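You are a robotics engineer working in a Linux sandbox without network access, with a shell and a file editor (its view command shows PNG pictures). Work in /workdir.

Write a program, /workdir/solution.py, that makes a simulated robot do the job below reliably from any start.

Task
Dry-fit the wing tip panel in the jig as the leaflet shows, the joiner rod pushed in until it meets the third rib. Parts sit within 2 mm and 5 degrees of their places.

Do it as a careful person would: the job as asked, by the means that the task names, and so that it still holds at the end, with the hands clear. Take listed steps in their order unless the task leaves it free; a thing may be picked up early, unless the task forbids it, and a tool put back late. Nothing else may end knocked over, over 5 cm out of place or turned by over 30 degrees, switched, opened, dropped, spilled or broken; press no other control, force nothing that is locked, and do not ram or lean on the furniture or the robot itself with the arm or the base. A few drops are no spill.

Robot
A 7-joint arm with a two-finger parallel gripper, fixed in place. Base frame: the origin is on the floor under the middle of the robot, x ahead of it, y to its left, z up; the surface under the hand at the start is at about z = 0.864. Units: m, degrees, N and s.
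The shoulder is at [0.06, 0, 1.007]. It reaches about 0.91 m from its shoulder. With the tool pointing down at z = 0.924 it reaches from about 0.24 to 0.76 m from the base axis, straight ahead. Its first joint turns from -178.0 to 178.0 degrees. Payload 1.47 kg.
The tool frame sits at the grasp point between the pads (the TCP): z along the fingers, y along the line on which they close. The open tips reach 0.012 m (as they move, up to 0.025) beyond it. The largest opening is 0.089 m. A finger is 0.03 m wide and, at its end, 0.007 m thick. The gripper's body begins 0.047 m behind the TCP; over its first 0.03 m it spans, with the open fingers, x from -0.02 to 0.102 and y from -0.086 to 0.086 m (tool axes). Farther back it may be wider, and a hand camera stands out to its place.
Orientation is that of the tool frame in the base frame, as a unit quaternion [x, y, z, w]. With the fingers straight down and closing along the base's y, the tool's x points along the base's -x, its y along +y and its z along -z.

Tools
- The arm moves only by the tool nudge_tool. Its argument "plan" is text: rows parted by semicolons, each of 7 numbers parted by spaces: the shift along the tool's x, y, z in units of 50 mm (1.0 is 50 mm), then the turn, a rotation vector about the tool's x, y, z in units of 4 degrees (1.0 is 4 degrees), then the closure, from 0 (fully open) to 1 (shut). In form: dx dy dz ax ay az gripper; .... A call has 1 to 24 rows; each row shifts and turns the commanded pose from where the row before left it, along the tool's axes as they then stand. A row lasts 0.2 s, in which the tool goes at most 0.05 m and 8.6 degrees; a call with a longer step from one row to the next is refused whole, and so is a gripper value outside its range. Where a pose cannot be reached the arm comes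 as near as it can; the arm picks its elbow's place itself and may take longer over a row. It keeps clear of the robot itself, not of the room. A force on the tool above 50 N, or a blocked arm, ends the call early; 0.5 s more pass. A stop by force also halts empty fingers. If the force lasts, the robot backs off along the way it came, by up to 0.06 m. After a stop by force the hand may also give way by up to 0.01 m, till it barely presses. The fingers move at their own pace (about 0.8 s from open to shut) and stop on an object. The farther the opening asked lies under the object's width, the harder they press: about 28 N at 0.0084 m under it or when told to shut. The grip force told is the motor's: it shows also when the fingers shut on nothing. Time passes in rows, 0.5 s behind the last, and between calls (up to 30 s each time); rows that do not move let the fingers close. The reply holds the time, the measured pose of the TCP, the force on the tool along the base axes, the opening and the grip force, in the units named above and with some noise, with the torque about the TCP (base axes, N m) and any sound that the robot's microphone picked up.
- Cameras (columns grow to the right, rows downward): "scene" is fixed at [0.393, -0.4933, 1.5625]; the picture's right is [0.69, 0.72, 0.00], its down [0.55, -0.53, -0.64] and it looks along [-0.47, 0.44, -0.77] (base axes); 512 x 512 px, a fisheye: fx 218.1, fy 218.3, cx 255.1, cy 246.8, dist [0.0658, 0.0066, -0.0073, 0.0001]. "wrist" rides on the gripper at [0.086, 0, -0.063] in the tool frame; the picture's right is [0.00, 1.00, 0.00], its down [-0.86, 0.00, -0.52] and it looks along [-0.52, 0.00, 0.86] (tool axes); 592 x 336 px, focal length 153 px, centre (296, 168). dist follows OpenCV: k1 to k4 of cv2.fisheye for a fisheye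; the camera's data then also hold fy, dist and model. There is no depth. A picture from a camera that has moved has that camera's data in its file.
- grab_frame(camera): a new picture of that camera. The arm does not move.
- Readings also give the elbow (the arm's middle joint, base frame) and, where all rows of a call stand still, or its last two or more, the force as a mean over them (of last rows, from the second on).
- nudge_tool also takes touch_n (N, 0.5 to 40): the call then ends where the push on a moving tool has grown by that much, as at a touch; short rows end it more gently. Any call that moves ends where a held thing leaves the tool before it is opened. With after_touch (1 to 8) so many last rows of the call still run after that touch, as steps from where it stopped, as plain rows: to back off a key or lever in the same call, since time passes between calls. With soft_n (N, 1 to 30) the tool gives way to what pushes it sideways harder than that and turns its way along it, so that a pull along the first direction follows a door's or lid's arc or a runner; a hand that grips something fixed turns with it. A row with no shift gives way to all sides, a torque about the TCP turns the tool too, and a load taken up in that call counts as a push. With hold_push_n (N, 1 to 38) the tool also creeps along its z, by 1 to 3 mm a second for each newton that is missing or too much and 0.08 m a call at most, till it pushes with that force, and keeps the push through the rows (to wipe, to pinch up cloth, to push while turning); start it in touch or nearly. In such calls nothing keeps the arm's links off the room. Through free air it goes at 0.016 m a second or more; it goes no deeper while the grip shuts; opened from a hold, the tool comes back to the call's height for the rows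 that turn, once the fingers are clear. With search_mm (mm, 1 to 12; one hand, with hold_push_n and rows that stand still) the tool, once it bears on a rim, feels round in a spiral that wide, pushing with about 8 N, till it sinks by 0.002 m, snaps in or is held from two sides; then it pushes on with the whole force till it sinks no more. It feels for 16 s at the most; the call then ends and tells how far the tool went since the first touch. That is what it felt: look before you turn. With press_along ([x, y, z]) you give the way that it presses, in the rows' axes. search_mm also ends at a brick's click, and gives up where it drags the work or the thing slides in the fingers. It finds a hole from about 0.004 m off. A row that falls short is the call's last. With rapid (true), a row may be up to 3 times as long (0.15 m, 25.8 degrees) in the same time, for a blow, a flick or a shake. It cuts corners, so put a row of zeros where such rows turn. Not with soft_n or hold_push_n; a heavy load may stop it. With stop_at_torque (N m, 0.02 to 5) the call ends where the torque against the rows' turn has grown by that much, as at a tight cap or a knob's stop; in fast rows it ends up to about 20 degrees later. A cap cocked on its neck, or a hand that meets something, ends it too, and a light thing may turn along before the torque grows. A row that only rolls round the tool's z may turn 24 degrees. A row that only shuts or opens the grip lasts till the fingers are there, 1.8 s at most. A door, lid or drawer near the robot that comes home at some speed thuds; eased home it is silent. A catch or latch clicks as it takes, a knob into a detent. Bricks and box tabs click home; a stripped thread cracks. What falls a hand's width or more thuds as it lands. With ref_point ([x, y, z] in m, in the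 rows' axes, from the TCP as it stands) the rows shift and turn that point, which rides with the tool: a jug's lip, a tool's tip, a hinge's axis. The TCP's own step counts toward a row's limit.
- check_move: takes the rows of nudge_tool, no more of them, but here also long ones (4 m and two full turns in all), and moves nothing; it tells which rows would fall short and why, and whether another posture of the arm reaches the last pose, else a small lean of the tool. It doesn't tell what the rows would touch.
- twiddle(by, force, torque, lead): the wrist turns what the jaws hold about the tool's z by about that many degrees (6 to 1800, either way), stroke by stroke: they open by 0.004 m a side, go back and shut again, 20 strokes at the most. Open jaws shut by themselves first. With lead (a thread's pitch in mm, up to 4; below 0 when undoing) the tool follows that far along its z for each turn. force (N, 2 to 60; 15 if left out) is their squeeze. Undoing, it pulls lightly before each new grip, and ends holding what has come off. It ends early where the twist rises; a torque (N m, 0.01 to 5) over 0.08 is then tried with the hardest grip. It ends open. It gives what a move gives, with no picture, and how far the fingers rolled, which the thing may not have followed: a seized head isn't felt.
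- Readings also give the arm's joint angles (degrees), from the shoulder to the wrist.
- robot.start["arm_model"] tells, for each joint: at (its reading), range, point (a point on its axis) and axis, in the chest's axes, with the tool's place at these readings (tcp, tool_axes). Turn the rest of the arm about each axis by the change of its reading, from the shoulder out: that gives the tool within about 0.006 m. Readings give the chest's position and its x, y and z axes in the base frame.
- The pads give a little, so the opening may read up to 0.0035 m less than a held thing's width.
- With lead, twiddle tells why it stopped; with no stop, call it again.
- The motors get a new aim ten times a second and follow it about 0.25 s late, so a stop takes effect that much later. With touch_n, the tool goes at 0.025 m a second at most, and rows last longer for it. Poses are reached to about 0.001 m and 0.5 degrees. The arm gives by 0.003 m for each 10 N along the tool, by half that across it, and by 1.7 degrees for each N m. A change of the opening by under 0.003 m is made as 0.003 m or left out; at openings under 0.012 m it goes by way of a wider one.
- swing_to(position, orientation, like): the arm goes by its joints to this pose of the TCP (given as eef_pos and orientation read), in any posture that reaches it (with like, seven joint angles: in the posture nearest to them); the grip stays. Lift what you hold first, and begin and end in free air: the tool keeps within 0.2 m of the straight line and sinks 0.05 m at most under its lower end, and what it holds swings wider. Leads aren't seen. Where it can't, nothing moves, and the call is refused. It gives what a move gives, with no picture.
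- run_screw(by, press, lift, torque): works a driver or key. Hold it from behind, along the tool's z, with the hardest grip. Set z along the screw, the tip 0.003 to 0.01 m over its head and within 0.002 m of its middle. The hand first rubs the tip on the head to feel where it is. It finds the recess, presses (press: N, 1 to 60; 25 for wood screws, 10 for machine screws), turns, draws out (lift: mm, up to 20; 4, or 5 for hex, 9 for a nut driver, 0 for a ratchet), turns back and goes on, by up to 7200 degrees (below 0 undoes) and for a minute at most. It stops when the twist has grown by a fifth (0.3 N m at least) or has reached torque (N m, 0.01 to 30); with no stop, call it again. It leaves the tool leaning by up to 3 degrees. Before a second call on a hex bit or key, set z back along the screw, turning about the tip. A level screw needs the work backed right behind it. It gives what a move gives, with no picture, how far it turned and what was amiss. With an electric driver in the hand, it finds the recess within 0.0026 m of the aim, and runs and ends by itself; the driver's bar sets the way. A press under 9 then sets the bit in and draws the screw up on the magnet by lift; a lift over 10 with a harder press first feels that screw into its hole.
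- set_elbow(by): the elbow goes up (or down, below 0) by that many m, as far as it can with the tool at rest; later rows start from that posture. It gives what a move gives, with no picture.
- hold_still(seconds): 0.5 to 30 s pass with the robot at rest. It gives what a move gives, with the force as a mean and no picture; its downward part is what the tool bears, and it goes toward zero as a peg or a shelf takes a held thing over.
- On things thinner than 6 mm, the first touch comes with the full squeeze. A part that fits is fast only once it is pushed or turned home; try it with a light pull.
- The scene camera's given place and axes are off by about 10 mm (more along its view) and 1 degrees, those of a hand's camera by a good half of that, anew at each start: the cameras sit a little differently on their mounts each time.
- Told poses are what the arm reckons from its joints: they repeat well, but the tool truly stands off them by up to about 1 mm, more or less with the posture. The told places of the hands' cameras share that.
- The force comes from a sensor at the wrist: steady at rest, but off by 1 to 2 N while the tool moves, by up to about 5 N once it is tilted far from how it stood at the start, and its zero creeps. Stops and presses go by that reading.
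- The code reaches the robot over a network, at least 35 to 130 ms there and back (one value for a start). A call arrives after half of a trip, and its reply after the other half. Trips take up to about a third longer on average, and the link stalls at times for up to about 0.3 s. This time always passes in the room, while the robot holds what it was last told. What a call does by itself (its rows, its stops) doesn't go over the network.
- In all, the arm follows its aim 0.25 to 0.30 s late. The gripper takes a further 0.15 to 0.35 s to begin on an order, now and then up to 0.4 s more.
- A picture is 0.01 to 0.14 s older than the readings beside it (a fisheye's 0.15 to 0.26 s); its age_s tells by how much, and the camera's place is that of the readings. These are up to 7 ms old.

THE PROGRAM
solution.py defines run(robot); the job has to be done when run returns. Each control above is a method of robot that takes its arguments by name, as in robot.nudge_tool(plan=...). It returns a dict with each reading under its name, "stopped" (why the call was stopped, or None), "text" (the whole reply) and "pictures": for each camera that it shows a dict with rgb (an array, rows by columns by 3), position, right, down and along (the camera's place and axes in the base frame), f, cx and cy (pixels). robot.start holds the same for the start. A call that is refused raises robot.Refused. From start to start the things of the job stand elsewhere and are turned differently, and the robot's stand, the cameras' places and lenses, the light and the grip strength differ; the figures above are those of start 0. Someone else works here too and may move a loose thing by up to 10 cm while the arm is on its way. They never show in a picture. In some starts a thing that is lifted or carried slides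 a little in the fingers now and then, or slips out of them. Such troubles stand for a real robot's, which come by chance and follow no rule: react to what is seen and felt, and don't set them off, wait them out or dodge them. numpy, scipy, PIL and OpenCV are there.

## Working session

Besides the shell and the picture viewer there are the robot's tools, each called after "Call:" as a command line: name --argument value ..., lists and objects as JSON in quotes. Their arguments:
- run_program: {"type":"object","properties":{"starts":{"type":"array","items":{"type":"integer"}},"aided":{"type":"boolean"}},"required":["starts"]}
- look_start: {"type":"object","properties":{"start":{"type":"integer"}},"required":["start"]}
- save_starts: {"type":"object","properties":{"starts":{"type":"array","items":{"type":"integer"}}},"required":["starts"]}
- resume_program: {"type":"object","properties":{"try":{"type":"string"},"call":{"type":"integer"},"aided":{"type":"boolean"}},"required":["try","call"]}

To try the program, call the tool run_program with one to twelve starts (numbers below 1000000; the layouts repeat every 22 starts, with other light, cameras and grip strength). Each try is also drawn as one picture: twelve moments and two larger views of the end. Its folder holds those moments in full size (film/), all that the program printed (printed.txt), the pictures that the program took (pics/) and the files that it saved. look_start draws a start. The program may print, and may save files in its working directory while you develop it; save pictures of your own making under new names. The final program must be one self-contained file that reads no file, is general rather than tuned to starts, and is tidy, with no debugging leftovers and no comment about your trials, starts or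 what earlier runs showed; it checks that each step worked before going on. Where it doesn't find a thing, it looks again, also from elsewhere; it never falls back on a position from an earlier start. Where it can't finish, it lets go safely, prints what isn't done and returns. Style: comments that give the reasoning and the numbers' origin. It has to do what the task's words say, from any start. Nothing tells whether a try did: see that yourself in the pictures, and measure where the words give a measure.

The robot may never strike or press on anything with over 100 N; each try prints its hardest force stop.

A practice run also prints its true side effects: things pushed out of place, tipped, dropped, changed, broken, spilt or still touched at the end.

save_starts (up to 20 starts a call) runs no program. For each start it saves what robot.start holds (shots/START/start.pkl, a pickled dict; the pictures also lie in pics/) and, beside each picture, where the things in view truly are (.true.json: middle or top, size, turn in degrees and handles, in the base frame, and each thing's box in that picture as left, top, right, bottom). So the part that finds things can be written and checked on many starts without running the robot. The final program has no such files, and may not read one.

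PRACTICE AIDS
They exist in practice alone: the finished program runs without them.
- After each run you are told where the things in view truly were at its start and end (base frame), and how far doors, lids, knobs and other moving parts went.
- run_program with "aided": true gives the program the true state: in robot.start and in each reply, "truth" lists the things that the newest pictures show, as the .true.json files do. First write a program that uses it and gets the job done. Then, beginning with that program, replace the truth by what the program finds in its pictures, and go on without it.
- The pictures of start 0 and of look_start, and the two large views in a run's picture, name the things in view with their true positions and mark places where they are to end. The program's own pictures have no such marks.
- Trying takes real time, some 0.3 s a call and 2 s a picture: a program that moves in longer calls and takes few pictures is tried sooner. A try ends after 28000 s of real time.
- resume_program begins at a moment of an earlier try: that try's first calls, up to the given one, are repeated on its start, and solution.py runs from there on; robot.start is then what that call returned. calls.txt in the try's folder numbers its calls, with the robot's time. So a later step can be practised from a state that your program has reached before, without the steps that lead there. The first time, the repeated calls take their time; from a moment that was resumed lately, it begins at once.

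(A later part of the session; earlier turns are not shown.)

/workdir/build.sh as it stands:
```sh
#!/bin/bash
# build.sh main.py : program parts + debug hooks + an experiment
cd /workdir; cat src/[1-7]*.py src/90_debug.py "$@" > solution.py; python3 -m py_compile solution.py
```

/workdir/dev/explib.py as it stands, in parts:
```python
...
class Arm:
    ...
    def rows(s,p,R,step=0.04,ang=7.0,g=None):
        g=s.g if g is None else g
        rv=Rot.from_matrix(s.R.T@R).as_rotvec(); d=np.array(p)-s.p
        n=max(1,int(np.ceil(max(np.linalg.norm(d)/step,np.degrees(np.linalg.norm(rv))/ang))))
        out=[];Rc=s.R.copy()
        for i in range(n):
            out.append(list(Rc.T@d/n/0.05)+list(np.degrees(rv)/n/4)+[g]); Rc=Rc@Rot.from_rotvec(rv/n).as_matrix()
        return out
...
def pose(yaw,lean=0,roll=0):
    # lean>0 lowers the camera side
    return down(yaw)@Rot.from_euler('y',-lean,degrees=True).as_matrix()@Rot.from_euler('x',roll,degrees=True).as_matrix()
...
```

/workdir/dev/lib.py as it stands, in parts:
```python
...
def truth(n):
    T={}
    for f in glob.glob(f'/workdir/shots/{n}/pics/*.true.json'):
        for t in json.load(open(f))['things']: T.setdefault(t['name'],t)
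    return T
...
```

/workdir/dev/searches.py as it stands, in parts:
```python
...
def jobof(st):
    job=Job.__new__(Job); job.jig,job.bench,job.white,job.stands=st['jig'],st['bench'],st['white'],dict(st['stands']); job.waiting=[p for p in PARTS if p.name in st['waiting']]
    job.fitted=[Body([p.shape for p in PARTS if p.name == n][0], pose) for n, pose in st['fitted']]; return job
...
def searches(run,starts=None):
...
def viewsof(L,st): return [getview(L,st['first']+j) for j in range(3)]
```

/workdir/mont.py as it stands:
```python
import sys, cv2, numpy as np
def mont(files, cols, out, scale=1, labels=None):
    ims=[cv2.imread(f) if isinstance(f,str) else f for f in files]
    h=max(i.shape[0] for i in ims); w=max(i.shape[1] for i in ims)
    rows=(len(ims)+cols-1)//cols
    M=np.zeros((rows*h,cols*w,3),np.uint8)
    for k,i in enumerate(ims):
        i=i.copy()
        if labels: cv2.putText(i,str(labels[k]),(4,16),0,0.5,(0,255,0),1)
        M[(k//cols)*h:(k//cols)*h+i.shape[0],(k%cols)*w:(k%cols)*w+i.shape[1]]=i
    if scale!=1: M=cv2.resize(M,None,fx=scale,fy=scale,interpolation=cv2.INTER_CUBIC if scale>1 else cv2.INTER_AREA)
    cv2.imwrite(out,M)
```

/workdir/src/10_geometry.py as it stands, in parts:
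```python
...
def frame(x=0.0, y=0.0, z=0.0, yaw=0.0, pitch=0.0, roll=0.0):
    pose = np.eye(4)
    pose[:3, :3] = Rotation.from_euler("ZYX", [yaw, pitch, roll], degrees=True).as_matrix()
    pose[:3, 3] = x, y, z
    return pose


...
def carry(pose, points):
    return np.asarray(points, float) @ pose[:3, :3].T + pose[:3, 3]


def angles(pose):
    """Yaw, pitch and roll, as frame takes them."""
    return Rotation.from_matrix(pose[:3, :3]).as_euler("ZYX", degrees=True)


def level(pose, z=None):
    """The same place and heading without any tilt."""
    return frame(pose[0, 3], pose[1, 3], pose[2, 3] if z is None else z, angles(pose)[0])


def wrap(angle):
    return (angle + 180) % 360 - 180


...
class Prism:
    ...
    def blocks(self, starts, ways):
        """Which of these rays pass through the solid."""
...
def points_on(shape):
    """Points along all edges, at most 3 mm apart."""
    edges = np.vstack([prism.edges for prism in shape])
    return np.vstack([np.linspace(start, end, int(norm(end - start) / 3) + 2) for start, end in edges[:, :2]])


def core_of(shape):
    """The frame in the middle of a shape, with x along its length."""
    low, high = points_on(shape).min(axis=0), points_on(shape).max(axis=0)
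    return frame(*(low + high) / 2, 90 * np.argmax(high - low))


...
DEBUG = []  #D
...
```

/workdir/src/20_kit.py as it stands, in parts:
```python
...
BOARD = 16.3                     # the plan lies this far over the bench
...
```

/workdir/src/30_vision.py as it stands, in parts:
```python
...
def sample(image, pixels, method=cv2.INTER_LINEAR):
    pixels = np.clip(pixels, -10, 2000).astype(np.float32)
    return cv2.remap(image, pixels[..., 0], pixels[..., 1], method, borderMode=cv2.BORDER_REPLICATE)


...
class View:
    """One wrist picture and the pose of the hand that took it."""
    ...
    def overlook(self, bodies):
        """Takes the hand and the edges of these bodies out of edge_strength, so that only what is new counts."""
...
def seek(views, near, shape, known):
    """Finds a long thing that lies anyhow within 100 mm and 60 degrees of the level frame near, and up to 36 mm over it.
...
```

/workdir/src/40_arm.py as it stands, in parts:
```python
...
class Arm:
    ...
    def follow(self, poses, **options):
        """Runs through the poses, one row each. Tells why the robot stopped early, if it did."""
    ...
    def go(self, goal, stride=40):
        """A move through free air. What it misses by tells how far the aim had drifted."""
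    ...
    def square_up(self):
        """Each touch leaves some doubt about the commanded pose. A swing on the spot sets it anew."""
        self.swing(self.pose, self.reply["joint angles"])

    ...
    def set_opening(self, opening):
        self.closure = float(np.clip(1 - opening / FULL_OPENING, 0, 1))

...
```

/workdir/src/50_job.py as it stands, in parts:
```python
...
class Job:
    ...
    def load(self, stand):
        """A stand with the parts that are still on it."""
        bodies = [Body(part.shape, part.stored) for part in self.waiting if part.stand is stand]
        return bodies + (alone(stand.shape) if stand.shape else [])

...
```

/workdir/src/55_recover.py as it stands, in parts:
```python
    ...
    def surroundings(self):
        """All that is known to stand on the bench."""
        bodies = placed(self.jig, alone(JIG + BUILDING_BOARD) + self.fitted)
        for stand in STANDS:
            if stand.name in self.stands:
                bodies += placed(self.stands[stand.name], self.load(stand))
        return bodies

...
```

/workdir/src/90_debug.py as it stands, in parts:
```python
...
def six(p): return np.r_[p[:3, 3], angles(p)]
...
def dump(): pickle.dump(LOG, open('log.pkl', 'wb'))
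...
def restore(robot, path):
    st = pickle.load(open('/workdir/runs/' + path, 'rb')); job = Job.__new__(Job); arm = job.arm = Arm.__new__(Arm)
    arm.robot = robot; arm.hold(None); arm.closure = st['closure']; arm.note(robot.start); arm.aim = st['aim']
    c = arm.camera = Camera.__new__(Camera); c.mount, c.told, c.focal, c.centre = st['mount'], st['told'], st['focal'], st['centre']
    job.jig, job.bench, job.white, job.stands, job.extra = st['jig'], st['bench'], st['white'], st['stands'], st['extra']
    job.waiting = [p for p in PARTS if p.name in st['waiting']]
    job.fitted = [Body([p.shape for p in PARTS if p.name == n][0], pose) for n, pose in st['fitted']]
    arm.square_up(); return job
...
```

View /workdir/v/a.png

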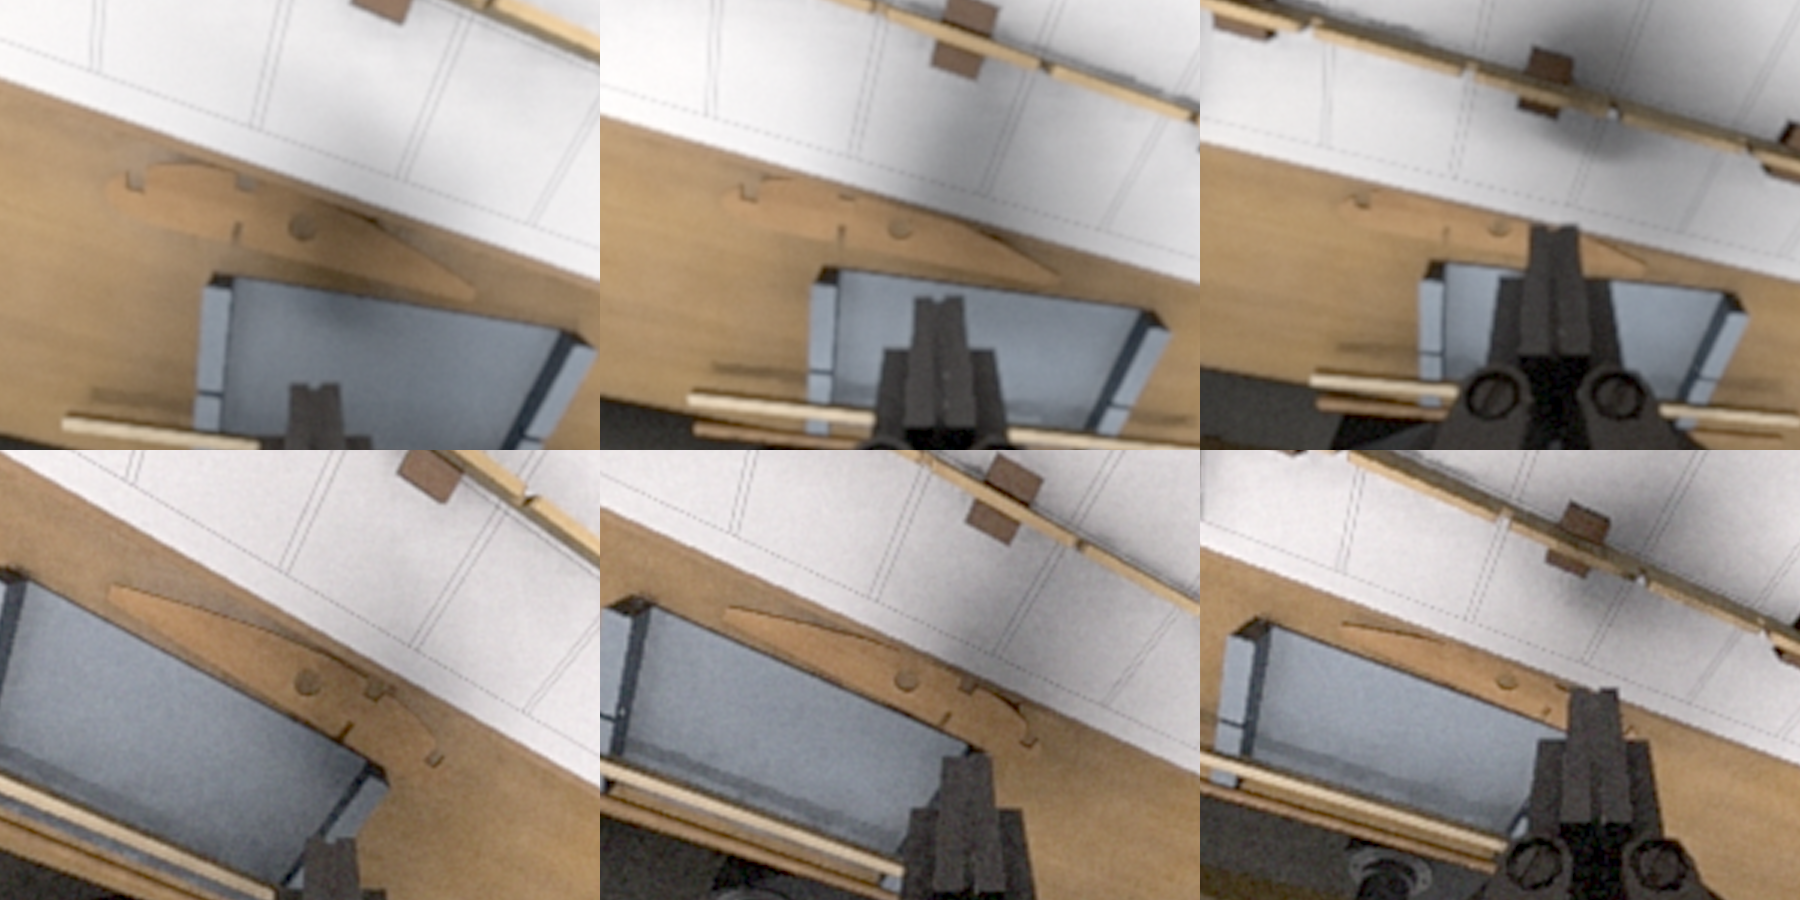

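```bash
cd /workdir; cat > dev/mkbench.py <<'E'
# collects the recorded searches that reached seek into one pickle: positives (part within range) and negatives
exec(open('/workdir/dev/searches.py').read())
out=[]
for run in map(int,sys.argv[1:]):
    for n,L,st,part,T in searches(run):
        if T is None: continue
        job=jobof(st); c=1000*np.array(T['centre']); line=st['line']; q=carry(inv(line),c)
        seated=norm((carry(inv(job.stands[part.stand.name]@part.stored@core_of(part.shape)),c))[1:]*[1,.3])<3 and T['tilt']<3 if part.stand.name in job.stands else False
        out.append((n,part.name,q.round(),T['tilt'],seated))
        print(n,part.name[:9],q.round(),T['tilt'],round(c[2]-job.bench),'seated' if seated else '')
pickle.dump(out,open('/workdir/dev/bench.pkl','wb'))
E
python3 dev/mkbench.py 29 30 31 > /tmp/b.txt; wc -l /tmp/b.txt; grep -v seated /tmp/b.txt | awk '{printf "%s | ", $0; if (NR%3==0) print ""}' | tr -s ' ' | sed 's/\.\([] ]\)/\1/g' | head -80
```

```text
215 /tmp/b.txt
29/38/0 rib 2 of [ -0 -12 -65] 90 17 | 29/38/1 rib 2 of [2 1 0] 90 17 | 29/38/2 rib 2 of [ 1 1 -0] 90 17 | 
29/38/3 rib 2 of [ 0 13 1] 90 17 | 29/38/4 rib 2 of [-0 -0 -0] 90 17 | 29/38/5 rib 2 of [ 0 0 -0] 90 17 | 
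29/38/6 rib 2 of [ 0 0 -1] 90 17 | 29/38/7 rib 2 of [-0 -4 -2] 90 17 | 29/38/8 rib 2 of [ 0 -0 -2] 90 17 | 
29/39/0 rib 2 of [ -3 3 -55] 5 27 | 29/39/1 rib 2 of [-0 0 0] 5 27 | 29/39/4 rib 4 of [ -1 2 -56] 9 27 | 
29/39/6 tip block [ 5 8 -60] 0 13 | 29/39/7 leading e [ -4 5 -59] 13 21 | 29/39/8 leading e [-1 0 1] 13 21 | 
29/39/9 leading e [-0 1 -0] 13 19 | 29/39/10 joiner ro [-11 -32 -71] 113 8 | 29/39/11 joiner ro [ 3 -1 0] 142 20 | 
29/39/12 joiner ro [0 0 1] 142 20 | 29/39/13 joiner ro [0 1 1] 142 20 | 29/39/14 joiner ro [ 1 -0 0] 142 20 | 
30/38/0 main spar [ -0 -9 -52] 76 22 | 30/38/1 main spar [-10 1 -3] 90 19 | 30/38/2 main spar [-0 -0 -0] 90 17 | 
30/38/3 main spar [-0 7 1] 90 17 | 30/38/4 main spar [-0 0 1] 90 17 | 30/38/5 main spar [-13 1 -0] 90 17 | 
30/38/6 main spar [-11 0 -0] 90 17 | 30/38/7 main spar [-0 0 1] 90 17 | 30/38/8 main spar [-12 1 0] 90 17 | 
30/40/0 main spar [ 0 8 -52] 90 22 | 30/40/1 main spar [ 1 1 -0] 90 22 | 30/40/2 main spar [11 1 -3] 90 19 | 
30/40/3 main spar [23 79 9] 90 19 | 30/40/4 main spar [ 7 1 -0] 90 19 | 30/40/5 main spar [14 81 9] 90 19 | 
30/40/6 main spar [ 0 0 -0] 90 17 | 30/40/7 main spar [-0 -6 1] 90 17 | 30/40/8 main spar [-0 0 0] 90 17 | 
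30/40/9 main spar [-7 -1 1] 90 17 | 30/40/10 main spar [ 0 17 -8] 180 9 | 30/40/11 main spar [0 0 2] 180 9 | 
30/41/2 rib 2 of [ -0 -11 -65] 90 16 | 30/41/3 rib 2 of [ 0 1 -2] 90 16 | 30/41/4 rib 2 of [-1 -0 -3] 90 16 | 
30/41/5 rib 2 of [-0 1 -1] 90 16 | 30/41/6 rib 2 of [-1 0 -5] 90 16 | 30/41/7 rib 2 of [-1 4 -1] 90 16 | 
30/41/8 rib 2 of [-1 -0 -2] 90 16 | 30/41/9 rib 2 of [-14 1 -1] 90 16 | 30/41/10 rib 2 of [-18 1 -1] 90 16 | 
30/41/11 rib 2 of [-19 1 -1] 90 16 | 30/41/12 rib 2 of [-18 2 -1] 90 16 | 30/42/0 main spar [ -1 -9 -55] 90 19 | 
30/42/1 main spar [-16 1 -0] 90 19 | 30/42/2 main spar [-12 2 -0] 90 19 | 30/42/3 main spar [-0 0 -0] 90 17 | 
30/42/4 main spar [-0 5 0] 90 17 | 30/42/5 main spar [-0 0 0] 90 17 | 30/42/6 main spar [-0 1 0] 90 17 | 
30/42/7 main spar [-13 2 1] 90 17 | 30/42/8 main spar [ 0 -0 -1] 90 17 | 30/42/9 main spar [-12 1 0] 90 17 | 
30/43/0 main spar [ -1 2 -55] 90 19 | 30/43/1 main spar [ 7 1 -1] 90 19 | 30/43/2 main spar [ 1 2 -1] 90 17 | 
30/43/3 main spar [ -0 11 -16] 90 1 | 30/43/4 main spar [ -2 -14 3] 90 1 | 30/43/5 main spar [ -13 -129 -20] 90 1 | 
30/43/6 main spar [ 3 -148 -7] 90 1 | 30/43/7 main spar [ 105 -153 3] 90 1 | 30/43/8 main spar [ -5 -155 2] 90 1 | 
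30/43/9 main spar [ 68 -156 2] 90 1 | 30/43/10 main spar [ 39 -156 3] 90 1 | 30/43/11 main spar [ 139 -153 3] 90 1 | 
30/45/0 main spar [ -1 10 -54] 90 20 | 30/45/1 main spar [11 1 0] 90 20 | 30/45/2 main spar [ 6 1 -0] 90 20 | 
30/45/3 main spar [-0 1 0] 90 18 | 30/45/4 main spar [ 0 -1 1] 180 21 | 30/45/5 rib 2 of [ -2 -1 -55] 5 28 | 
30/46/0 main spar [ -2 8 -51] 67 22 | 30/46/1 main spar [ 0 -1 0] 67 22 | 30/46/2 main spar [ -1 21 -17] 90 0 | 
30/46/3 main spar [-0 1 -1] 90 0 | 30/46/4 main spar [-12 -1 -1] 90 0 | 30/46/5 main spar [ 0 -2 -1] 90 16 | 
30/46/6 main spar [ -1 -17 -16] 90 0 | 30/46/7 main spar [-0 -0 -1] 90 0 | 30/46/8 main spar [ 40 112 -25] 90 0 | 
30/46/9 main spar [-24 101 -20] 90 0 | 30/46/10 main spar [-26 102 -19] 90 0 | 30/46/11 main spar [-54 102 -18] 90 0 | 
30/46/12 main spar [ -1 -18 -17] 90 0 | 30/46/13 main spar [-26 15 -10] 90 0 | 30/47/0 main spar [ -1 6 -55] 90 19 | 
30/47/1 main spar [ 7 -0 -0] 90 19 | 30/47/4 main spar [2 1 0] 180 20 | 30/47/5 rib 2 of [ -0 11 -66] 90 17 | 
30/47/6 rib 2 of [ 0 -0 -1] 90 17 | 30/47/7 rib 2 of [-0 -2 -1] 90 17 | 30/47/8 rib 2 of [-11 -3 1] 90 17 | 
30/47/9 rib 2 of [-15 -1 0] 90 17 | 30/47/10 rib 2 of [-11 -1 1] 90 17 | 30/47/11 rib 2 of [-13 -1 -0] 90 17 | 
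30/47/12 rib 2 of [-8 -0 -1] 90 17 | 30/47/13 rib 2 of [ 1 1 -1] 90 17 | 31/38/0 main spar [ 1 8 -55] 90 19 | 
31/38/1 main spar [-0 0 -1] 90 19 | 31/38/2 main spar [-19 95 14] 90 19 | 31/38/3 main spar [-3 -0 -1] 90 19 | 
31/38/4 main spar [-13 94 13] 90 19 | 31/38/5 main spar [ -2 -12 -8] 90 17 | 31/38/6 main spar [ 0 -0 1] 90 17 | 
31/38/7 main spar [ 6 -1 1] 90 17 | 31/38/8 main spar [ 0 -12 -8] 90 17 | 31/38/9 main spar [ 0 1 -1] 90 17 | 
31/38/12 rib 5 of [ 1 9 -65] 90 17 | 31/38/13 rib 5 of [ 0 -0 -1] 90 17 | 31/41/0 main spar [ 0 5 -54] 90 21 | 
31/41/1 main spar [ 0 -7 -4] 90 18 | 31/41/4 trailing [-12 13 -1] 0 21 | 31/41/6 rib 2 of [ -2 -13 -66] 90 16 | 
31/41/7 rib 2 of [-0 1 -3] 90 16 | 31/41/8 rib 2 of [-6 3 -2] 90 16 | 31/41/9 rib 2 of [ 2 7 -3] 90 16 | 
31/41/10 rib 2 of [ 1 1 -1] 90 16 | 31/41/11 rib 2 of [-3 10 -2] 90 19 | 31/41/12 rib 2 of [ 0 1 -1] 90 19 | 
31/41/13 rib 2 of [ -33 -100 2] 90 19 | 31/41/14 rib 2 of [-3 10 -2] 90 19 | 31/41/15 rib 2 of [ 0 0 -2] 90 19 | 
31/41/16 rib 2 of [ 1 3 -3] 90 19 | 31/41/17 rib 2 of [14 2 -1] 90 19 | 31/41/18 rib 2 of [ 1 4 -3] 39 10 | 
31/41/19 rib 2 of [-0 0 -1] 39 10 | 31/41/20 rib 2 of [ 0 8 -10] 90 0 | 31/41/21 rib 2 of [ -24 -105 -13] 90 0 | 
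31/41/22 rib 2 of [ 1 -0 -1] 90 0 | 31/41/23 rib 2 of [ -34 -103 -37] 90 0 | 31/41/24 rib 2 of [ 1 -0 -1] 90 0 | 
31/41/25 rib 2 of [ -15 -111 -30] 90 0 | 31/41/26 rib 2 of [ 21 -150 1] 90 0 | 31/41/27 rib 2 of [ -15 -152 3] 90 0 | 
31/41/28 rib 2 of [ -21 -147 -7] 90 0 | 31/41/29 rib 2 of [ -10 -156 4] 90 0 | 31/42/0 main spar [ -1 1 -49] 3 24 | 
31/42/2 rib 2 of [ 3 1 -57] 5 26 | 31/42/3 rib 2 of [-0 0 0] 5 26 | 31/42/5 rib 5 of [ -0 18 -65] 90 17 | 
31/42/6 rib 5 of [ 0 0 -1] 90 17 | 31/42/7 rib 5 of [ 1 -13 -12] 90 1 | 31/42/8 rib 5 of [110 83 -26] 90 1 | 
31/42/9 rib 5 of [169 141 -9] 90 1 | 31/42/10 rib 5 of [178 138 -19] 90 1 | 31/42/11 rib 5 of [200 135 -14] 90 1 | 
31/42/12 rib 5 of [183 149 -11] 90 1 | 31/42/13 rib 5 of [ 96 374 -20] 90 1 | 31/42/14 rib 5 of [ 85 375 -20] 90 1 | 
31/42/15 rib 5 of [ -96 -374 -20] 90 1 | 31/42/16 rib 5 of [ 116 -475 -18] 90 1 | 31/42/17 rib 5 of [ 187 -459 -3] 90 1 | 
31/42/18 rib 5 of [ 166 -530 -7] 90 1 | 31/42/19 rib 5 of [ 247 -439 -0] 90 1 | 31/42/20 rib 5 of [ 293 -433 -2] 90 1 | 
31/42/21 rib 5 of [ 219 -491 -4] 90 1 | 31/42/22 rib 5 of [ 205 -499 2] 90 1 | 31/42/23 rib 5 of [ 235 -487 2] 90 1 | 
31/42/24 rib 5 of [ 238 -484 -0] 90 1 | 31/42/25 rib 5 of [ 209 -498 4] 90 1 | 31/42/26 rib 5 of [ 239 -485 1] 90 1 | 
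31/42/27 rib 5 of [ 210 -498 2] 90 1 | 31/42/28 rib 5 of [ 230 -491 3] 90 1 | 31/42/29 rib 5 of [ 221 -492 -1] 90 1 | 
31/42/30 rib 5 of [ 248 -481 -5] 90 1 | 31/42/31 rib 5 of [ 210 -495 4] 90 1 | 31/42/32 rib 5 of [ 237 -483 -3] 90 1 | 
31/42/33 rib 5 of [ 264 -473 -2] 90 1 | 31/42/34 rib 5 of [ 208 -490 -23] 90 1 | 31/42/35 rib 5 of [ 226 -492 -23] 90 1 | 
31/42/36 rib 5 of [ 215 -493 -3] 90 1 | 31/42/37 rib 5 of [ 249 -480 1] 90 1 | 31/42/38 rib 5 of [ 238 -482 -4] 90 1 | 
31/42/39 rib 5 of [ 233 -488 2] 90 1 | 31/47/1 rib 2 of [ 0 11 -66] 90 17 | 31/47/2 rib 2 of [ 0 -0 -0] 90 17 | 
31/47/3 rib 2 of [ 8 -2 0] 90 17 | 31/47/5 rib 5 of [ 2 -14 -66] 90 17 | 31/47/6 rib 5 of [1 1 0] 90 17 | 
31/47/7 rib 5 of [ 1 15 -12] 90 1 | 31/47/8 rib 5 of [-8 83 -9] 90 1 | 31/47/9 rib 5 of [ 78 367 -21] 90 1 | 
31/47/10 rib 5 of [ -1 -15 -12] 90 1 | 31/47/11 rib 5 of [ 49 98 -25] 90 1 | 31/47/12 rib 5 of [ 60 103 -30] 90 1 | 
31/47/13 rib 5 of [ 96 125 -18] 90 1 | 31/47/14 rib 5 of [ 1 -75 -12] 90 1 | 31/47/15 rib 5 of [ -1 -148 1] 90 1 | 
31/47/16 rib 5 of [ 1 105 -12] 90 1 | 
```

```bash
cd /workdir; cat > dev/bench.py <<'E'
# bench.py TAG [patch.py]: runs seek on recorded searches; lists the true find's score and the best false one
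import os; os.environ['OMP_NUM_THREADS']=os.environ['OPENBLAS_NUM_THREADS']='1'
exec(open('/workdir/dev/searches.py').read()); cv2.setNumThreads(1)
from multiprocessing import Pool
CASES=open('/workdir/dev/cases.txt').read().split()
for f in sys.argv[2:]: exec(open(f).read())
def one(name):
    run,n,k=map(int,name.split('/')); _,L,st,part,T=[s for s in searches(run,[n])][k]
    job=jobof(st); views=viewsof(L,st); line=st['line']; t0=time.process_time()
    if len(L['searches'])>k+1: job.stands.update({a:b for a,b in L['searches'][k+1]['stands'].items() if a==part.stand.name})
    job.scan(views,line,part)
    core=core_of(part.shape); c=1000*np.array(T['centre'])
    return name,part.name,T['tilt'],c[2]-job.bench,[(f[1],norm((f[0]@core)[:3,3]-c),np.degrees(np.arccos(f[0][2,2])),six(inv(job.jig)@f[0]@core),f[2:]) for f in DEBUG],time.process_time()-t0
with Pool(2) as p: R=p.map(one,CASES,1)
pickle.dump(R,open(f'/workdir/dev/b_{sys.argv[1]}.pkl','wb'))
E
cat > dev/bshow.py <<'E'
import pickle,sys,numpy as np
Rs=[pickle.load(open(f'/workdir/dev/b_{t}.pkl','rb')) for t in sys.argv[1:]]; rows=[]
for rs in zip(*Rs):
    s=f'{rs[0][0]:8} {rs[0][1][:3]} {rs[0][2]:3} {rs[0][3]:2.0f}'
    for n,_,tilt,z,F,t in rs:
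        ok=lambda f:f[1]<7 and (abs(f[2]-tilt)<22 or _[:3] in('lea','joi','top'))
        g=max([f[0] for f in F if ok(f)],default=0); b=max([f[0] for f in F if f[1]>15],default=0); m=max([f[0] for f in F if not ok(f) and f[1]<=15],default=0)
        s+=f' {100*g:2.0f}/{100*m:2.0f}/{100*b:2.0f}'+('*' if max(b,m)>g else ' ')
    rows.append(s)
for i in range(0,len(rows),2): print(' | '.join(rows[i:i+2]))
print([round(np.mean([r[5] for r in R]),1) for R in Rs])
E
echo 29/38/0 29/38/3 29/38/7 29/39/0 29/39/4 29/39/7 29/39/10 29/39/11 30/38/0 30/38/2 30/40/0 30/40/3 30/41/2 30/41/6 30/41/11 30/42/0 30/43/3 30/43/4 30/45/5 30/46/0 30/46/2 30/46/12 30/47/5 30/47/9 31/38/0 31/38/5 31/38/12 31/41/4 31/41/6 31/41/11 31/41/18 31/41/20 31/41/22 31/42/0 31/42/2 31/42/5 31/42/7 31/47/1 31/47/5 31/47/7 31/47/10 30/43/6 30/43/9 30/46/9 31/41/26 31/41/28 31/42/9 31/42/10 31/42/14 31/42/16 31/42/21 31/42/29 31/47/9 31/47/12 31/47/15 > dev/cases.txt
cat > /tmp/p0.py <<'E'
def rests(job,shape,pose):
    points=carry(pose,points_on(shape)); side=level(pose@core_of(shape))[:3,1]
    bearing=points[:,2]<job.bench+4
    for s in (-3,0,3):
        q=points+s*side-[0,0,4]
        for body in job.surroundings():
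            for prism in body.shape: bearing|=prism.blocks(carry(inv(body.pose),q),np.tile(body.pose[2,:3],(len(q),1)))
    if bearing.sum()<3 : return -99,points[:,2].min()-job.bench
    return cv2.pointPolygonTest(cv2.convexHull(points[bearing,:2].astype(np.float32)),points[:,:2].mean(axis=0).tolist(),True),points[:,2].min()-job.bench
def scan(self,views,line,part):
    known=self.surroundings()
    for view in views: view.overlook(known)
    over_jig = np.all(np.abs((inv(self.jig) @ line)[:2, 3]) < (165, 80))
    seek(views,level(line, self.bench + BOARD * over_jig),part.shape,known)
    DEBUG[:]=[(*f,*rests(self,part.shape,f[0])) for f in DEBUG]
Job.scan=scan
E
cat > /tmp/p1.py <<'E'
def edge_strength(self, pixels, normals):
    dx, dy = (sample(gradient, pixels) for gradient in self.gradients)
    nx, ny = normals.astype(np.float32).T[..., None]
    clear = np.maximum(norm(dx * nx + dy * ny, axis=-1) - 1.5*norm(dy * nx - dx * ny, axis=-1), 0)
    return np.where(sample(self.known, pixels) > 0.5, 0.13, clear / (clear + 0.035))
View.edge_strength=edge_strength
E
time python3 dev/bench.py a /tmp/p0.py; time python3 dev/bench.py b /tmp/p0.py /tmp/p1.py; python3 dev/bshow.py a b
```

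```text
Still running in the background as job /tmp/bash_jobs.1000/00a37f7c1194 (pid 7826).
real	9m28.610s
user	18m31.329s
sys	0m6.964s
```

```bash
cd /workdir; cat > /tmp/a.py <<'E'
exec(open('/workdir/dev/lib.py').read())
T=truth(0); print([(k,t.get('size')) for k,t in T.items()])
for n in range(22):
    T=truth(n); j=[t for k,t in T.items() if 'jig' in k or 'board' in k][0]; J=frame(*1000*np.array(j['centre']),j['yaw'])
    s=f"{n:2} J {J[0,3]:.0f} {J[1,3]:.0f} {j['yaw']}"
    for key in ('holder','stick','tip block','joiner rest','rod'):
        for k,t in T.items():
            if key in k and 'centre' in t: s+=f" | {key[:4]} {' '.join(f'{x:.0f}' for x in carry(inv(J),1000*np.array(t['centre']))[:2])} {wrap(t['yaw']-j['yaw']):.0f}"; break
    print(s)
E
python3 /tmp/a.py
```

```text
[('slotted main spar', [0.295, 0.003, 0.018]), ('notched trailing edge', [0.295, 0.026, 0.008]), ('bored root rib', [0.003, 0.15, 0.027]), ('outer rib', [0.003, 0.15, 0.027]), ('slotted tip block', [0.02, 0.143, 0.027]), ('leading edge dowel', [0.273, 0.006, 0.006]), ('square top spar', [0.273, 0.006, 0.006]), ('carbon joiner rod', [0.13, 0.01, 0.01]), ('rib holder', [0.18, 0.125, 0.016]), ('stick rest', [0.16, 0.104, 0.018]), ('wing panel leaflet', [0.42, 0.136, 0.29]), ('waxed paper carton', [0.31, 0.05, 0.05])]Traceback (most recent call last):
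  File "/tmp/a.py", line 4, in <module>
    T=truth(n); j=[t for k,t in T.items() if 'jig' in k or 'board' in k][0]; J=frame(*1000*np.array(j['centre']),j['yaw'])
                  ~~~~~~~~~~~~~~~~~~~~~~~~~~~~~~~~~~~~~~~~~~~~~~~~~~~~~~^^^
IndexError: list index out of range
```

```bash
cd /workdir; cat > /tmp/a.py <<'E'
exec(open('/workdir/dev/lib.py').read())
import os
seen={}
for d in sorted(glob.glob('/workdir/runs/02[4-9]_start*'))[::-1]:
    n=int(d.split('start')[1])
    if n%22 in seen or not os.path.exists(d+'/state_cap.pkl'): continue
    st=pickle.load(open(d+'/state_cap.pkl','rb')); J=st['jig']; s=f"{n%22:2} J {J[0,3]:.0f} {J[1,3]:.0f} {angles(J)[0]:.0f}"
    T=truth(n%22) if os.path.exists(f'/workdir/shots/{n%22}') else {}
    for k in ('rib holder','stick rest'):
        p=inv(J)@st['stands'][k]; s+=f" | {k[:3]} {p[0,3]:.0f} {p[1,3]:.0f} {angles(p)[0]:.0f}"
    for k in ('slotted tip block','carbon joiner rod'):
        if k in T: s+=f" | {k[8:11]} {' '.join(f'{x:.0f}' for x in carry(inv(J),1000*np.array(T[k]['centre']))[:2])} {wrap(T[k]['yaw']-angles(J)[0]):.0f}"
    seen[n%22]=s
for k in sorted(seen): print(seen[k])
E
python3 /tmp/a.py
```

```text
 0 J 410 452 -45 | rib 309 -106 -27 | sti -4 -178 -4 | tip -478 -64 177 | oin -308 -66 26
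 1 J 410 523 -45 | rib 336 -29 15 | sti 35 -179 -3 | tip -400 -22 80 | oin -263 -220 7
 2 J 304 488 -45 | rib 293 -23 9 | sti 31 -181 -3 | tip -329 4 -146 | oin -215 -189 -14
 3 J 268 523 -45 | rib 333 -89 18 | sti -33 -184 -2 | tip -265 -60 -98 | oin -320 -193 -13
 7 J 269 523 -45 | rib 268 -147 -9 | sti -10 -191 1 | tip -302 -7 161 | oin -279 -187 22
11 J 373 489 -45 | rib 308 -65 -23 | sti 26 -189 -2 | tip -436 -109 -2 | oin -267 -142 -34
12 J 410 523 -45 | rib 312 -124 -19 | sti 21 -184 -4 | tip -284 -10 -152 | oin -269 -177 33
13 J 339 524 -45 | rib 333 9 -12 | sti 1 -177 5 | tip -342 -3 80 | oin -296 -159 -9
14 J 410 523 -45 | rib 312 -54 29 | sti -25 -168 0 | tip -296 -64 -58 | oin -308 -156 -15
17 J 269 594 -45 | rib 281 36 0 | sti 49 -181 -7 | tip -373 -126 170 | oin -256 -96 -18
18 J 660 230 -90 | rib 319 14 12 | sti 51 -184 -5 | tip -348 -190 95 | oin -343 -134 -7
19 J 340 523 -45 | rib 320 -35 -19 | sti 11 -191 0 | tip -359 -30 154 | oin -227 -170 -9
21 J 410 452 -45 | rib 329 -74 -14 | sti -14 -170 -0 | tip -294 -28 -134 | oin -351 -130 12
```

```bash
cd /workdir; cat > exp/h.py <<'E'
# helpers for hand-driven experiments
def begin(robot, path):
    job = restore(robot, path); arm = job.arm; arm.set_opening(arm.opening if arm.opening > 1 else 0); arm.aim = arm.pose; arm.square_up(); return job, arm
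def near(job, key=' rib'):
    T = [t for t in job.arm.reply['truth'] if key in t['name'] and 'holder' not in t['name']]
    t = min(T, key=lambda t: norm(1000 * np.array(t['centre']) - job.arm.pose[:3, 3]))
    return np.r_[carry(inv(job.jig), 1000 * np.array(t['centre'])), wrap(t['yaw'] - angles(job.jig)[0]), t['tilt']].round(1)
def show(job, tag, key=' rib'):
    a = job.arm; print(tag, six(inv(job.jig) @ a.pose).round(1), 'w', round(a.opening, 1), 'F', (job.jig[:3, :3].T @ a.force).round(1), 'STOP' if a.reply['stopped'] else '', near(job, key))
E
cat > exp/p1.py <<'E'
def run(robot):
    job, arm = begin(robot, '031_start47/state_edge.pkl'); J = job.jig
    show(job, 'start')
    arm.go(J @ frame(0, -131.5, -12.4, 90))
    for y in np.arange(-130, -119, 1.5):
        arm.follow([J @ frame(0, y, -12.4, 90)] * 3); show(job, y)
        if norm(arm.force) > 15: break
E
./build.sh exp/h.py exp/p1.py
```

```text
(no output)
```

Call:
resume_program --try "031_start47" --call 163 --aided true

```text
start 47: the program ran to its end; ended at 340 s after 11 calls; force stops 0; side effects: wj rib1 is still touched; picture: runs/032_start47/film.png
truly, at the start (base frame, m): slotted main spar middle [0.116, 0.417, 0.884], turned -47.0 degrees; notched trailing edge middle [0.14, 0.44, 0.886], turned -47.0 degrees; bored root rib middle [0.479, 0.205, 0.886], turned -27.0 degrees; bored root rib middle [0.404, 0.243, 0.886], turned -27.0 degrees; outer rib middle [0.379, 0.256, 0.886], turned -27.0 degrees; outer rib middle [0.429, 0.231, 0.886], turned -27.0 degrees; outer rib middle [0.454, 0.218, 0.886], turned -27.0 degrees; outer rib middle [0.504, 0.193, 0.886], turned -27.0 degrees; slotted tip block middle [0.039, 0.669, 0.877], turned -143.0 degrees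; leading edge dowel middle [0.081, 0.384, 0.883], turned -47.0 degrees; square top spar middle [0.098, 0.4, 0.883], turned -47.0 degrees; carbon joiner rod middle [-0.094, 0.614, 0.884], turned -58.0 degrees; stick rest middle [0.114, 0.416, 0.873], turned -47.0 degrees; joiner rest middle [-0.093, 0.614, 0.873], turned -58.0 degrees; wing panel leaflet middle [0.476, 0.646, 1.179], turned -45.0 degrees
truly, at the end (base frame, m): slotted main spar middle [0.243, 0.499, 0.889], turned -45.0 degrees; notched trailing edge middle [0.319, 0.574, 0.884], turned -45.0 degrees; bored root rib middle [0.479, 0.205, 0.886], turned -27.0 degrees; bored root rib middle [0.196, 0.451, 0.877], turned -135.0 degrees; outer rib middle [0.379, 0.255, 0.886], turned -27.0 degrees; outer rib middle [0.429, 0.23, 0.886], turned -27.0 degrees; outer rib middle [0.454, 0.218, 0.886], turned -27.0 degrees; outer rib middle [0.504, 0.193, 0.886], turned -27.0 degrees; slotted tip block middle [0.039, 0.669, 0.877], turned -143.0 degrees; leading edge dowel middle [0.081, 0.384, 0.883], turned -47.0 degrees; square top spar middle [0.098, 0.4, 0.883], turned -47.0 degrees; carbon joiner rod middle [-0.094, 0.614, 0.884], turned -58.0 degrees; stick rest middle [0.114, 0.416, 0.873], turned -47.0 degrees; joiner rest middle [-0.093, 0.614, 0.873], turned -58.0 degrees; rib holder middle [0.44, 0.222, 0.872], turned -27.0 degrees; waxed paper carton middle [0.544, 0.502, 0.889], turned -51.0 degrees
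start [   0.3 -142.9  -12.4   89.9    0.1    0. ] w 0.0 F [-0.3 -0.1  0.1]  [  -0.5 -106.9   -5.2  -90.    41. ]
-130.0 [  -0.2 -130.3  -12.3   89.9    0.1    0. ] w 0.0 F [-0.4 -0.1  0.1]  [  -0.5 -106.9   -5.2  -90.    41. ]
-128.5 [   0.3 -128.8  -12.2   89.9    0.1    0. ] w 0.0 F [-0.2 -0.2  0.1]  [   0.2 -106.2   -5.2  -90.    41. ]
-127.0 [  -0.3 -127.   -11.4   89.9    0.     0. ] w 0.0 F [-0.1 -1.6  2.4]  [  -0.5 -105.5   -4.2  -90.    38. ]
-125.5 [  -0.3 -125.9  -11.2   89.9    0.     0. ] w 0.0 F [-0.2 -2.5  3.6]  [  -0.5 -105.5   -4.2  -90.    35. ]
-124.0 [  -0.6 -125.   -11.3   90.     0.1    0. ] w 0.0 F [-0.6 -3.1  3.2]  [  -0.5 -104.1   -4.2  -90.    32. ]
-122.5 [   0.1 -122.3  -12.6   89.9    0.1    0. ] w 0.0 F [-0.5 -0.1 -0.3]  [  -0.5 -102.6   -3.2  -90.    17. ]
-121.0 [   0.5 -121.   -12.1   89.9    0.    -0.1] w 0.0 F [-0.1 -0.4 -0.3]  [   0.2 -101.9   -3.2  -90.    13. ]
-119.5 [  -0.2 -119.9  -12.4   89.9    0.1    0. ] w 0.0 F [-0.2 -0.2 -0.4]  [  -0.5 -102.6   -3.2  -90.     5. ]
```

```bash
cd /workdir; cat /tmp/bash_jobs.1000/00a37f7c1194/stdout; python3 - <<'E'
import pickle,numpy as np
R=pickle.load(open('/workdir/dev/b_b.pkl','rb'))
print('true finds: margin, lowest')
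print(' '.join(f"{f[4][0]:.0f}/{f[4][1]:.0f}" for n,_,tilt,z,F,t in R for f in [max(F,key=lambda f:f[0])] if f[1]<7))
print('false finds over .4')
for n,_,tilt,z,F,t in R:
    B=sorted([f for f in F if f[1]>15 and f[0]>.4],key=lambda f:-f[0])[:2]
    for f in B: print(n,round(f[0],2),round(f[1]),f[3].round(),np.round(f[4]))
E
```

```text
29/38/0  rib  90 17 39/ 0/17  56/ 0/27  | 29/38/3  rib  90 17 52/24/33  68/38/45 
29/38/7  rib  90 17 50/26/26  65/38/48  | 29/39/0  rib   5 27 35/19/25  49/26/29 
29/39/4  rib   9 27 37/20/30  51/29/31  | 29/39/7  lea  13 21  0/ 0/30*  0/42/44*
29/39/10 joi 113  8 56/12/11  73/ 0/15  | 29/39/11 joi 142 20 45/36/25  59/47/25 
30/38/0  mai  76 22 48/42/33  58/53/59* | 30/38/2  mai  90 17 53/31/32  73/33/45 
30/40/0  mai  90 22 47/ 0/32  60/ 0/48  | 30/40/3  mai  90 19 60/ 0/28  74/ 0/39 
30/41/2  rib  90 16 38/ 0/25  55/29/30  | 30/41/6  rib  90 16 41/17/21  58/ 0/31 
30/41/11 rib  90 16 48/21/29  63/27/41  | 30/42/0  mai  90 19 62/38/33  76/52/49 
30/43/3  mai  90  1 22/27/27* 28/36/34* | 30/43/4  mai  90  1 26/ 0/31* 33/ 0/51*
30/45/5  rib   5 28 41/19/22  59/31/33  | 30/46/0  mai  67 22 46/39/31  58/52/43 
30/46/2  mai  90  0 40/ 0/33  52/ 0/47  | 30/46/12 mai  90  0  0/ 0/46*  0/ 0/57*
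30/47/5  rib  90 17 43/24/22  59/27/31  | 30/47/9  rib  90 17 52/ 0/30  68/ 0/47 
31/38/0  mai  90 19 40/ 0/29  51/ 0/48  | 31/38/5  mai  90 17 41/ 0/20  60/ 0/28 
31/38/12 rib  90 17 38/18/16  54/28/28  | 31/41/4  tra   0 21 63/ 0/24  76/ 0/31 
31/41/6  rib  90 16 38/ 0/28  53/ 0/39  | 31/41/11 rib  90 19 33/30/26  45/38/35 
31/41/18 rib  39 10 33/24/25  44/30/40  | 31/41/20 rib  90  0  0/21/26*  0/30/38*
31/41/22 rib  90  0  0/ 0/28*  0/ 0/38* | 31/42/0  mai   3 24 53/45/37  68/52/50 
31/42/2  rib   5 26 37/ 0/25  50/ 0/33  | 31/42/5  rib  90 17 38/23/25  55/ 0/35 
31/42/7  rib  90  1 28/17/22  39/25/29  | 31/47/1  rib  90 17 39/23/23  55/33/31 
31/47/5  rib  90 17 44/16/24  62/ 0/31  | 31/47/7  rib  90  1  0/ 0/28* 37/ 0/44*
31/47/10 rib  90  1  0/ 0/29*  0/ 0/39* | 30/43/6  mai  90  1  0/ 0/30*  0/ 0/48*
30/43/9  mai  90  1  0/ 0/31*  0/ 0/46* | 30/46/9  mai  90  0  0/ 0/32*  0/ 0/45*
31/41/26 rib  90  0  0/ 0/27*  0/ 0/39* | 31/41/28 rib  90  0  0/ 0/31*  0/ 0/34*
31/42/9  rib  90  1  0/ 0/45*  0/ 0/58* | 31/42/10 rib  90  1  0/ 0/46*  0/ 0/60*
31/42/14 rib  90  1  0/ 0/24*  0/ 0/34* | 31/42/16 rib  90  1  0/ 0/29*  0/ 0/39*
31/42/21 rib  90  1  0/ 0/43*  0/ 0/54* | 31/42/29 rib  90  1  0/ 0/43*  0/ 0/48*
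31/47/9  rib  90  1  0/ 0/21*  0/ 0/28* | 31/47/12 rib  90  1  0/ 0/27*  0/20/39*
31/47/15 rib  90  1  0/ 0/24*  0/ 0/35*
[np.float64(20.2), np.float64(18.8)]
true finds: margin, lowest
12/16 12/13 12/15 1/7 0/7 4/-5 5/14 3/13 5/16 8/18 11/16 12/16 11/13 8/18 1/9 8/15 8/-0 12/16 11/13 8/18 8/13 12/16 7/18 12/17 11/18 8/-1 1/8 1/11 12/16 12/-4 12/15 12/14
false finds over .4
29/38/3 0.45 22 [   5. -106.   -3.   -3.    5.  -29.] [ 6. -6.]
29/38/3 0.45 22 [   4. -106.   -3.   -2.    3.  -29.] [ 6. -4.]
29/38/7 0.48 25 [   3. -112.   -5.    1.   -1.  -64.] [11.  4.]
29/39/7 0.44 19 [  37. -227.  -14.   -8.   -0.    0.] [ 3. -2.]
30/38/0 0.59 77 [  -3. -260.  -11.    1.   -1.  -49.] [-1. -4.]
30/38/2 0.45 16 [   7. -113.   -4.    0.   -0.  -31.] [-4.  3.]
30/38/2 0.42 16 [   7. -114.   -3.    0.   -0.  -39.] [-76.   5.]
30/40/0 0.48 84 [  76. -255.   -7.    2.   -3.  -36.] [ 5. -8.]
30/40/0 0.47 20 [  63. -192.    2.   -3.   -2.  -31.] [-4.  6.]
30/41/11 0.41 102 [ -5. -33. -14.   2. -13.  -8.] [  3. -25.]
30/42/0 0.49 18 [  69. -177.   -5.   10.   -0.  -14.] [3. 2.]
30/42/0 0.47 76 [  84. -258.  -10.   -0.    0.  -35.] [ 3. -3.]
30/43/4 0.51 124 [ -24. -228.   15. -177.    3.   48.] [-99.  16.]
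30/43/4 0.42 120 [ -24. -226.    6.  179.   -1.  -42.] [-6. 13.]
30/46/0 0.43 97 [  68. -258.  -11.    1.   -2.  -37.] [ 0. -8.]
30/46/0 0.4 17 [  26. -189.    6.   -1.   -1.   66.] [ 4. 15.]
30/46/2 0.47 41 [  -2. -127.  -12. -177.    6.   27.] [  2. -19.]
30/46/2 0.4 22 [ -20. -118.  -13. -179.    4.  -49.] [  5. -13.]
30/46/12 0.57 37 [  48. -130.   -7.   -0.   -0.   30.] [5. 1.]
30/46/12 0.56 37 [  49. -130.   -7.   -0.    0.   29.] [5. 1.]
30/47/9 0.47 108 [ -94. -198.  -12.  179.    1.   50.] [ 8. -6.]
30/47/9 0.43 119 [ -89. -211.  -11. -178.    7.  -85.] [12. -6.]
31/38/0 0.48 102 [  36. -258.  -11.    1.   -2.  -37.] [-0. -8.]
31/38/0 0.43 95 [   1. -258.  -12.    1.   -2.  -37.] [ 0. -9.]
31/41/18 0.4 113 [ -31. -215.   -4.  169.   10.  106.] [12. -1.]
31/42/0 0.5 97 [ 111. -257.  -10.    1.   -2.  -35.] [-1. -7.]
31/42/0 0.46 25 [  58. -194.  -12.   11.   -3.  -97.] [ 8. -5.]
31/47/7 0.44 86 [ -16. -202.  -14.  176.   -2.   48.] [ 9. -9.]
30/43/6 0.48 160 [ -88. -264.  -17. -179.    4.   25.] [  3. -21.]
30/43/6 0.44 154 [ -69. -261.  -14. -178.    6.   18.] [  2. -21.]
30/43/9 0.46 162 [   7. -264.  -18. -179.    4.   24.] [  4. -22.]
30/43/9 0.42 153 [ -31. -262.  -14. -178.    6.   16.] [  2. -22.]
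30/46/9 0.45 107 [  37. -219.    4.   -3.   -0.   91.] [ 6. 18.]
30/46/9 0.44 107 [  34. -220.   -2.   -3.   -0.   62.] [5. 9.]
31/42/9 0.58 252 [-227. -224.   -8.   -3.   -9.  -22.] [  1. -14.]
31/42/9 0.57 227 [-196. -227.   -1.   -7.   -4.  -15.] [-1. -1.]
31/42/10 0.6 242 [-214. -225.   -0.   -9.   -2.  -22.] [-3.  1.]
31/42/10 0.59 246 [-219. -224.   -0.   -9.   -4.  -23.] [-3. -0.]
31/42/21 0.54 537 [479. 127. -20. -87.   8. -72.] [ 12. -20.]
31/42/21 0.5 525 [464. 132.  -9. -69.   8. -58.] [ -4. -12.]
31/42/29 0.48 525 [471. 117.   4. -93.  -9. -71.] [-99.   4.]
31/42/29 0.46 516 [450. 135.  19. -72.  -1. -64.] [-99.  27.]
```

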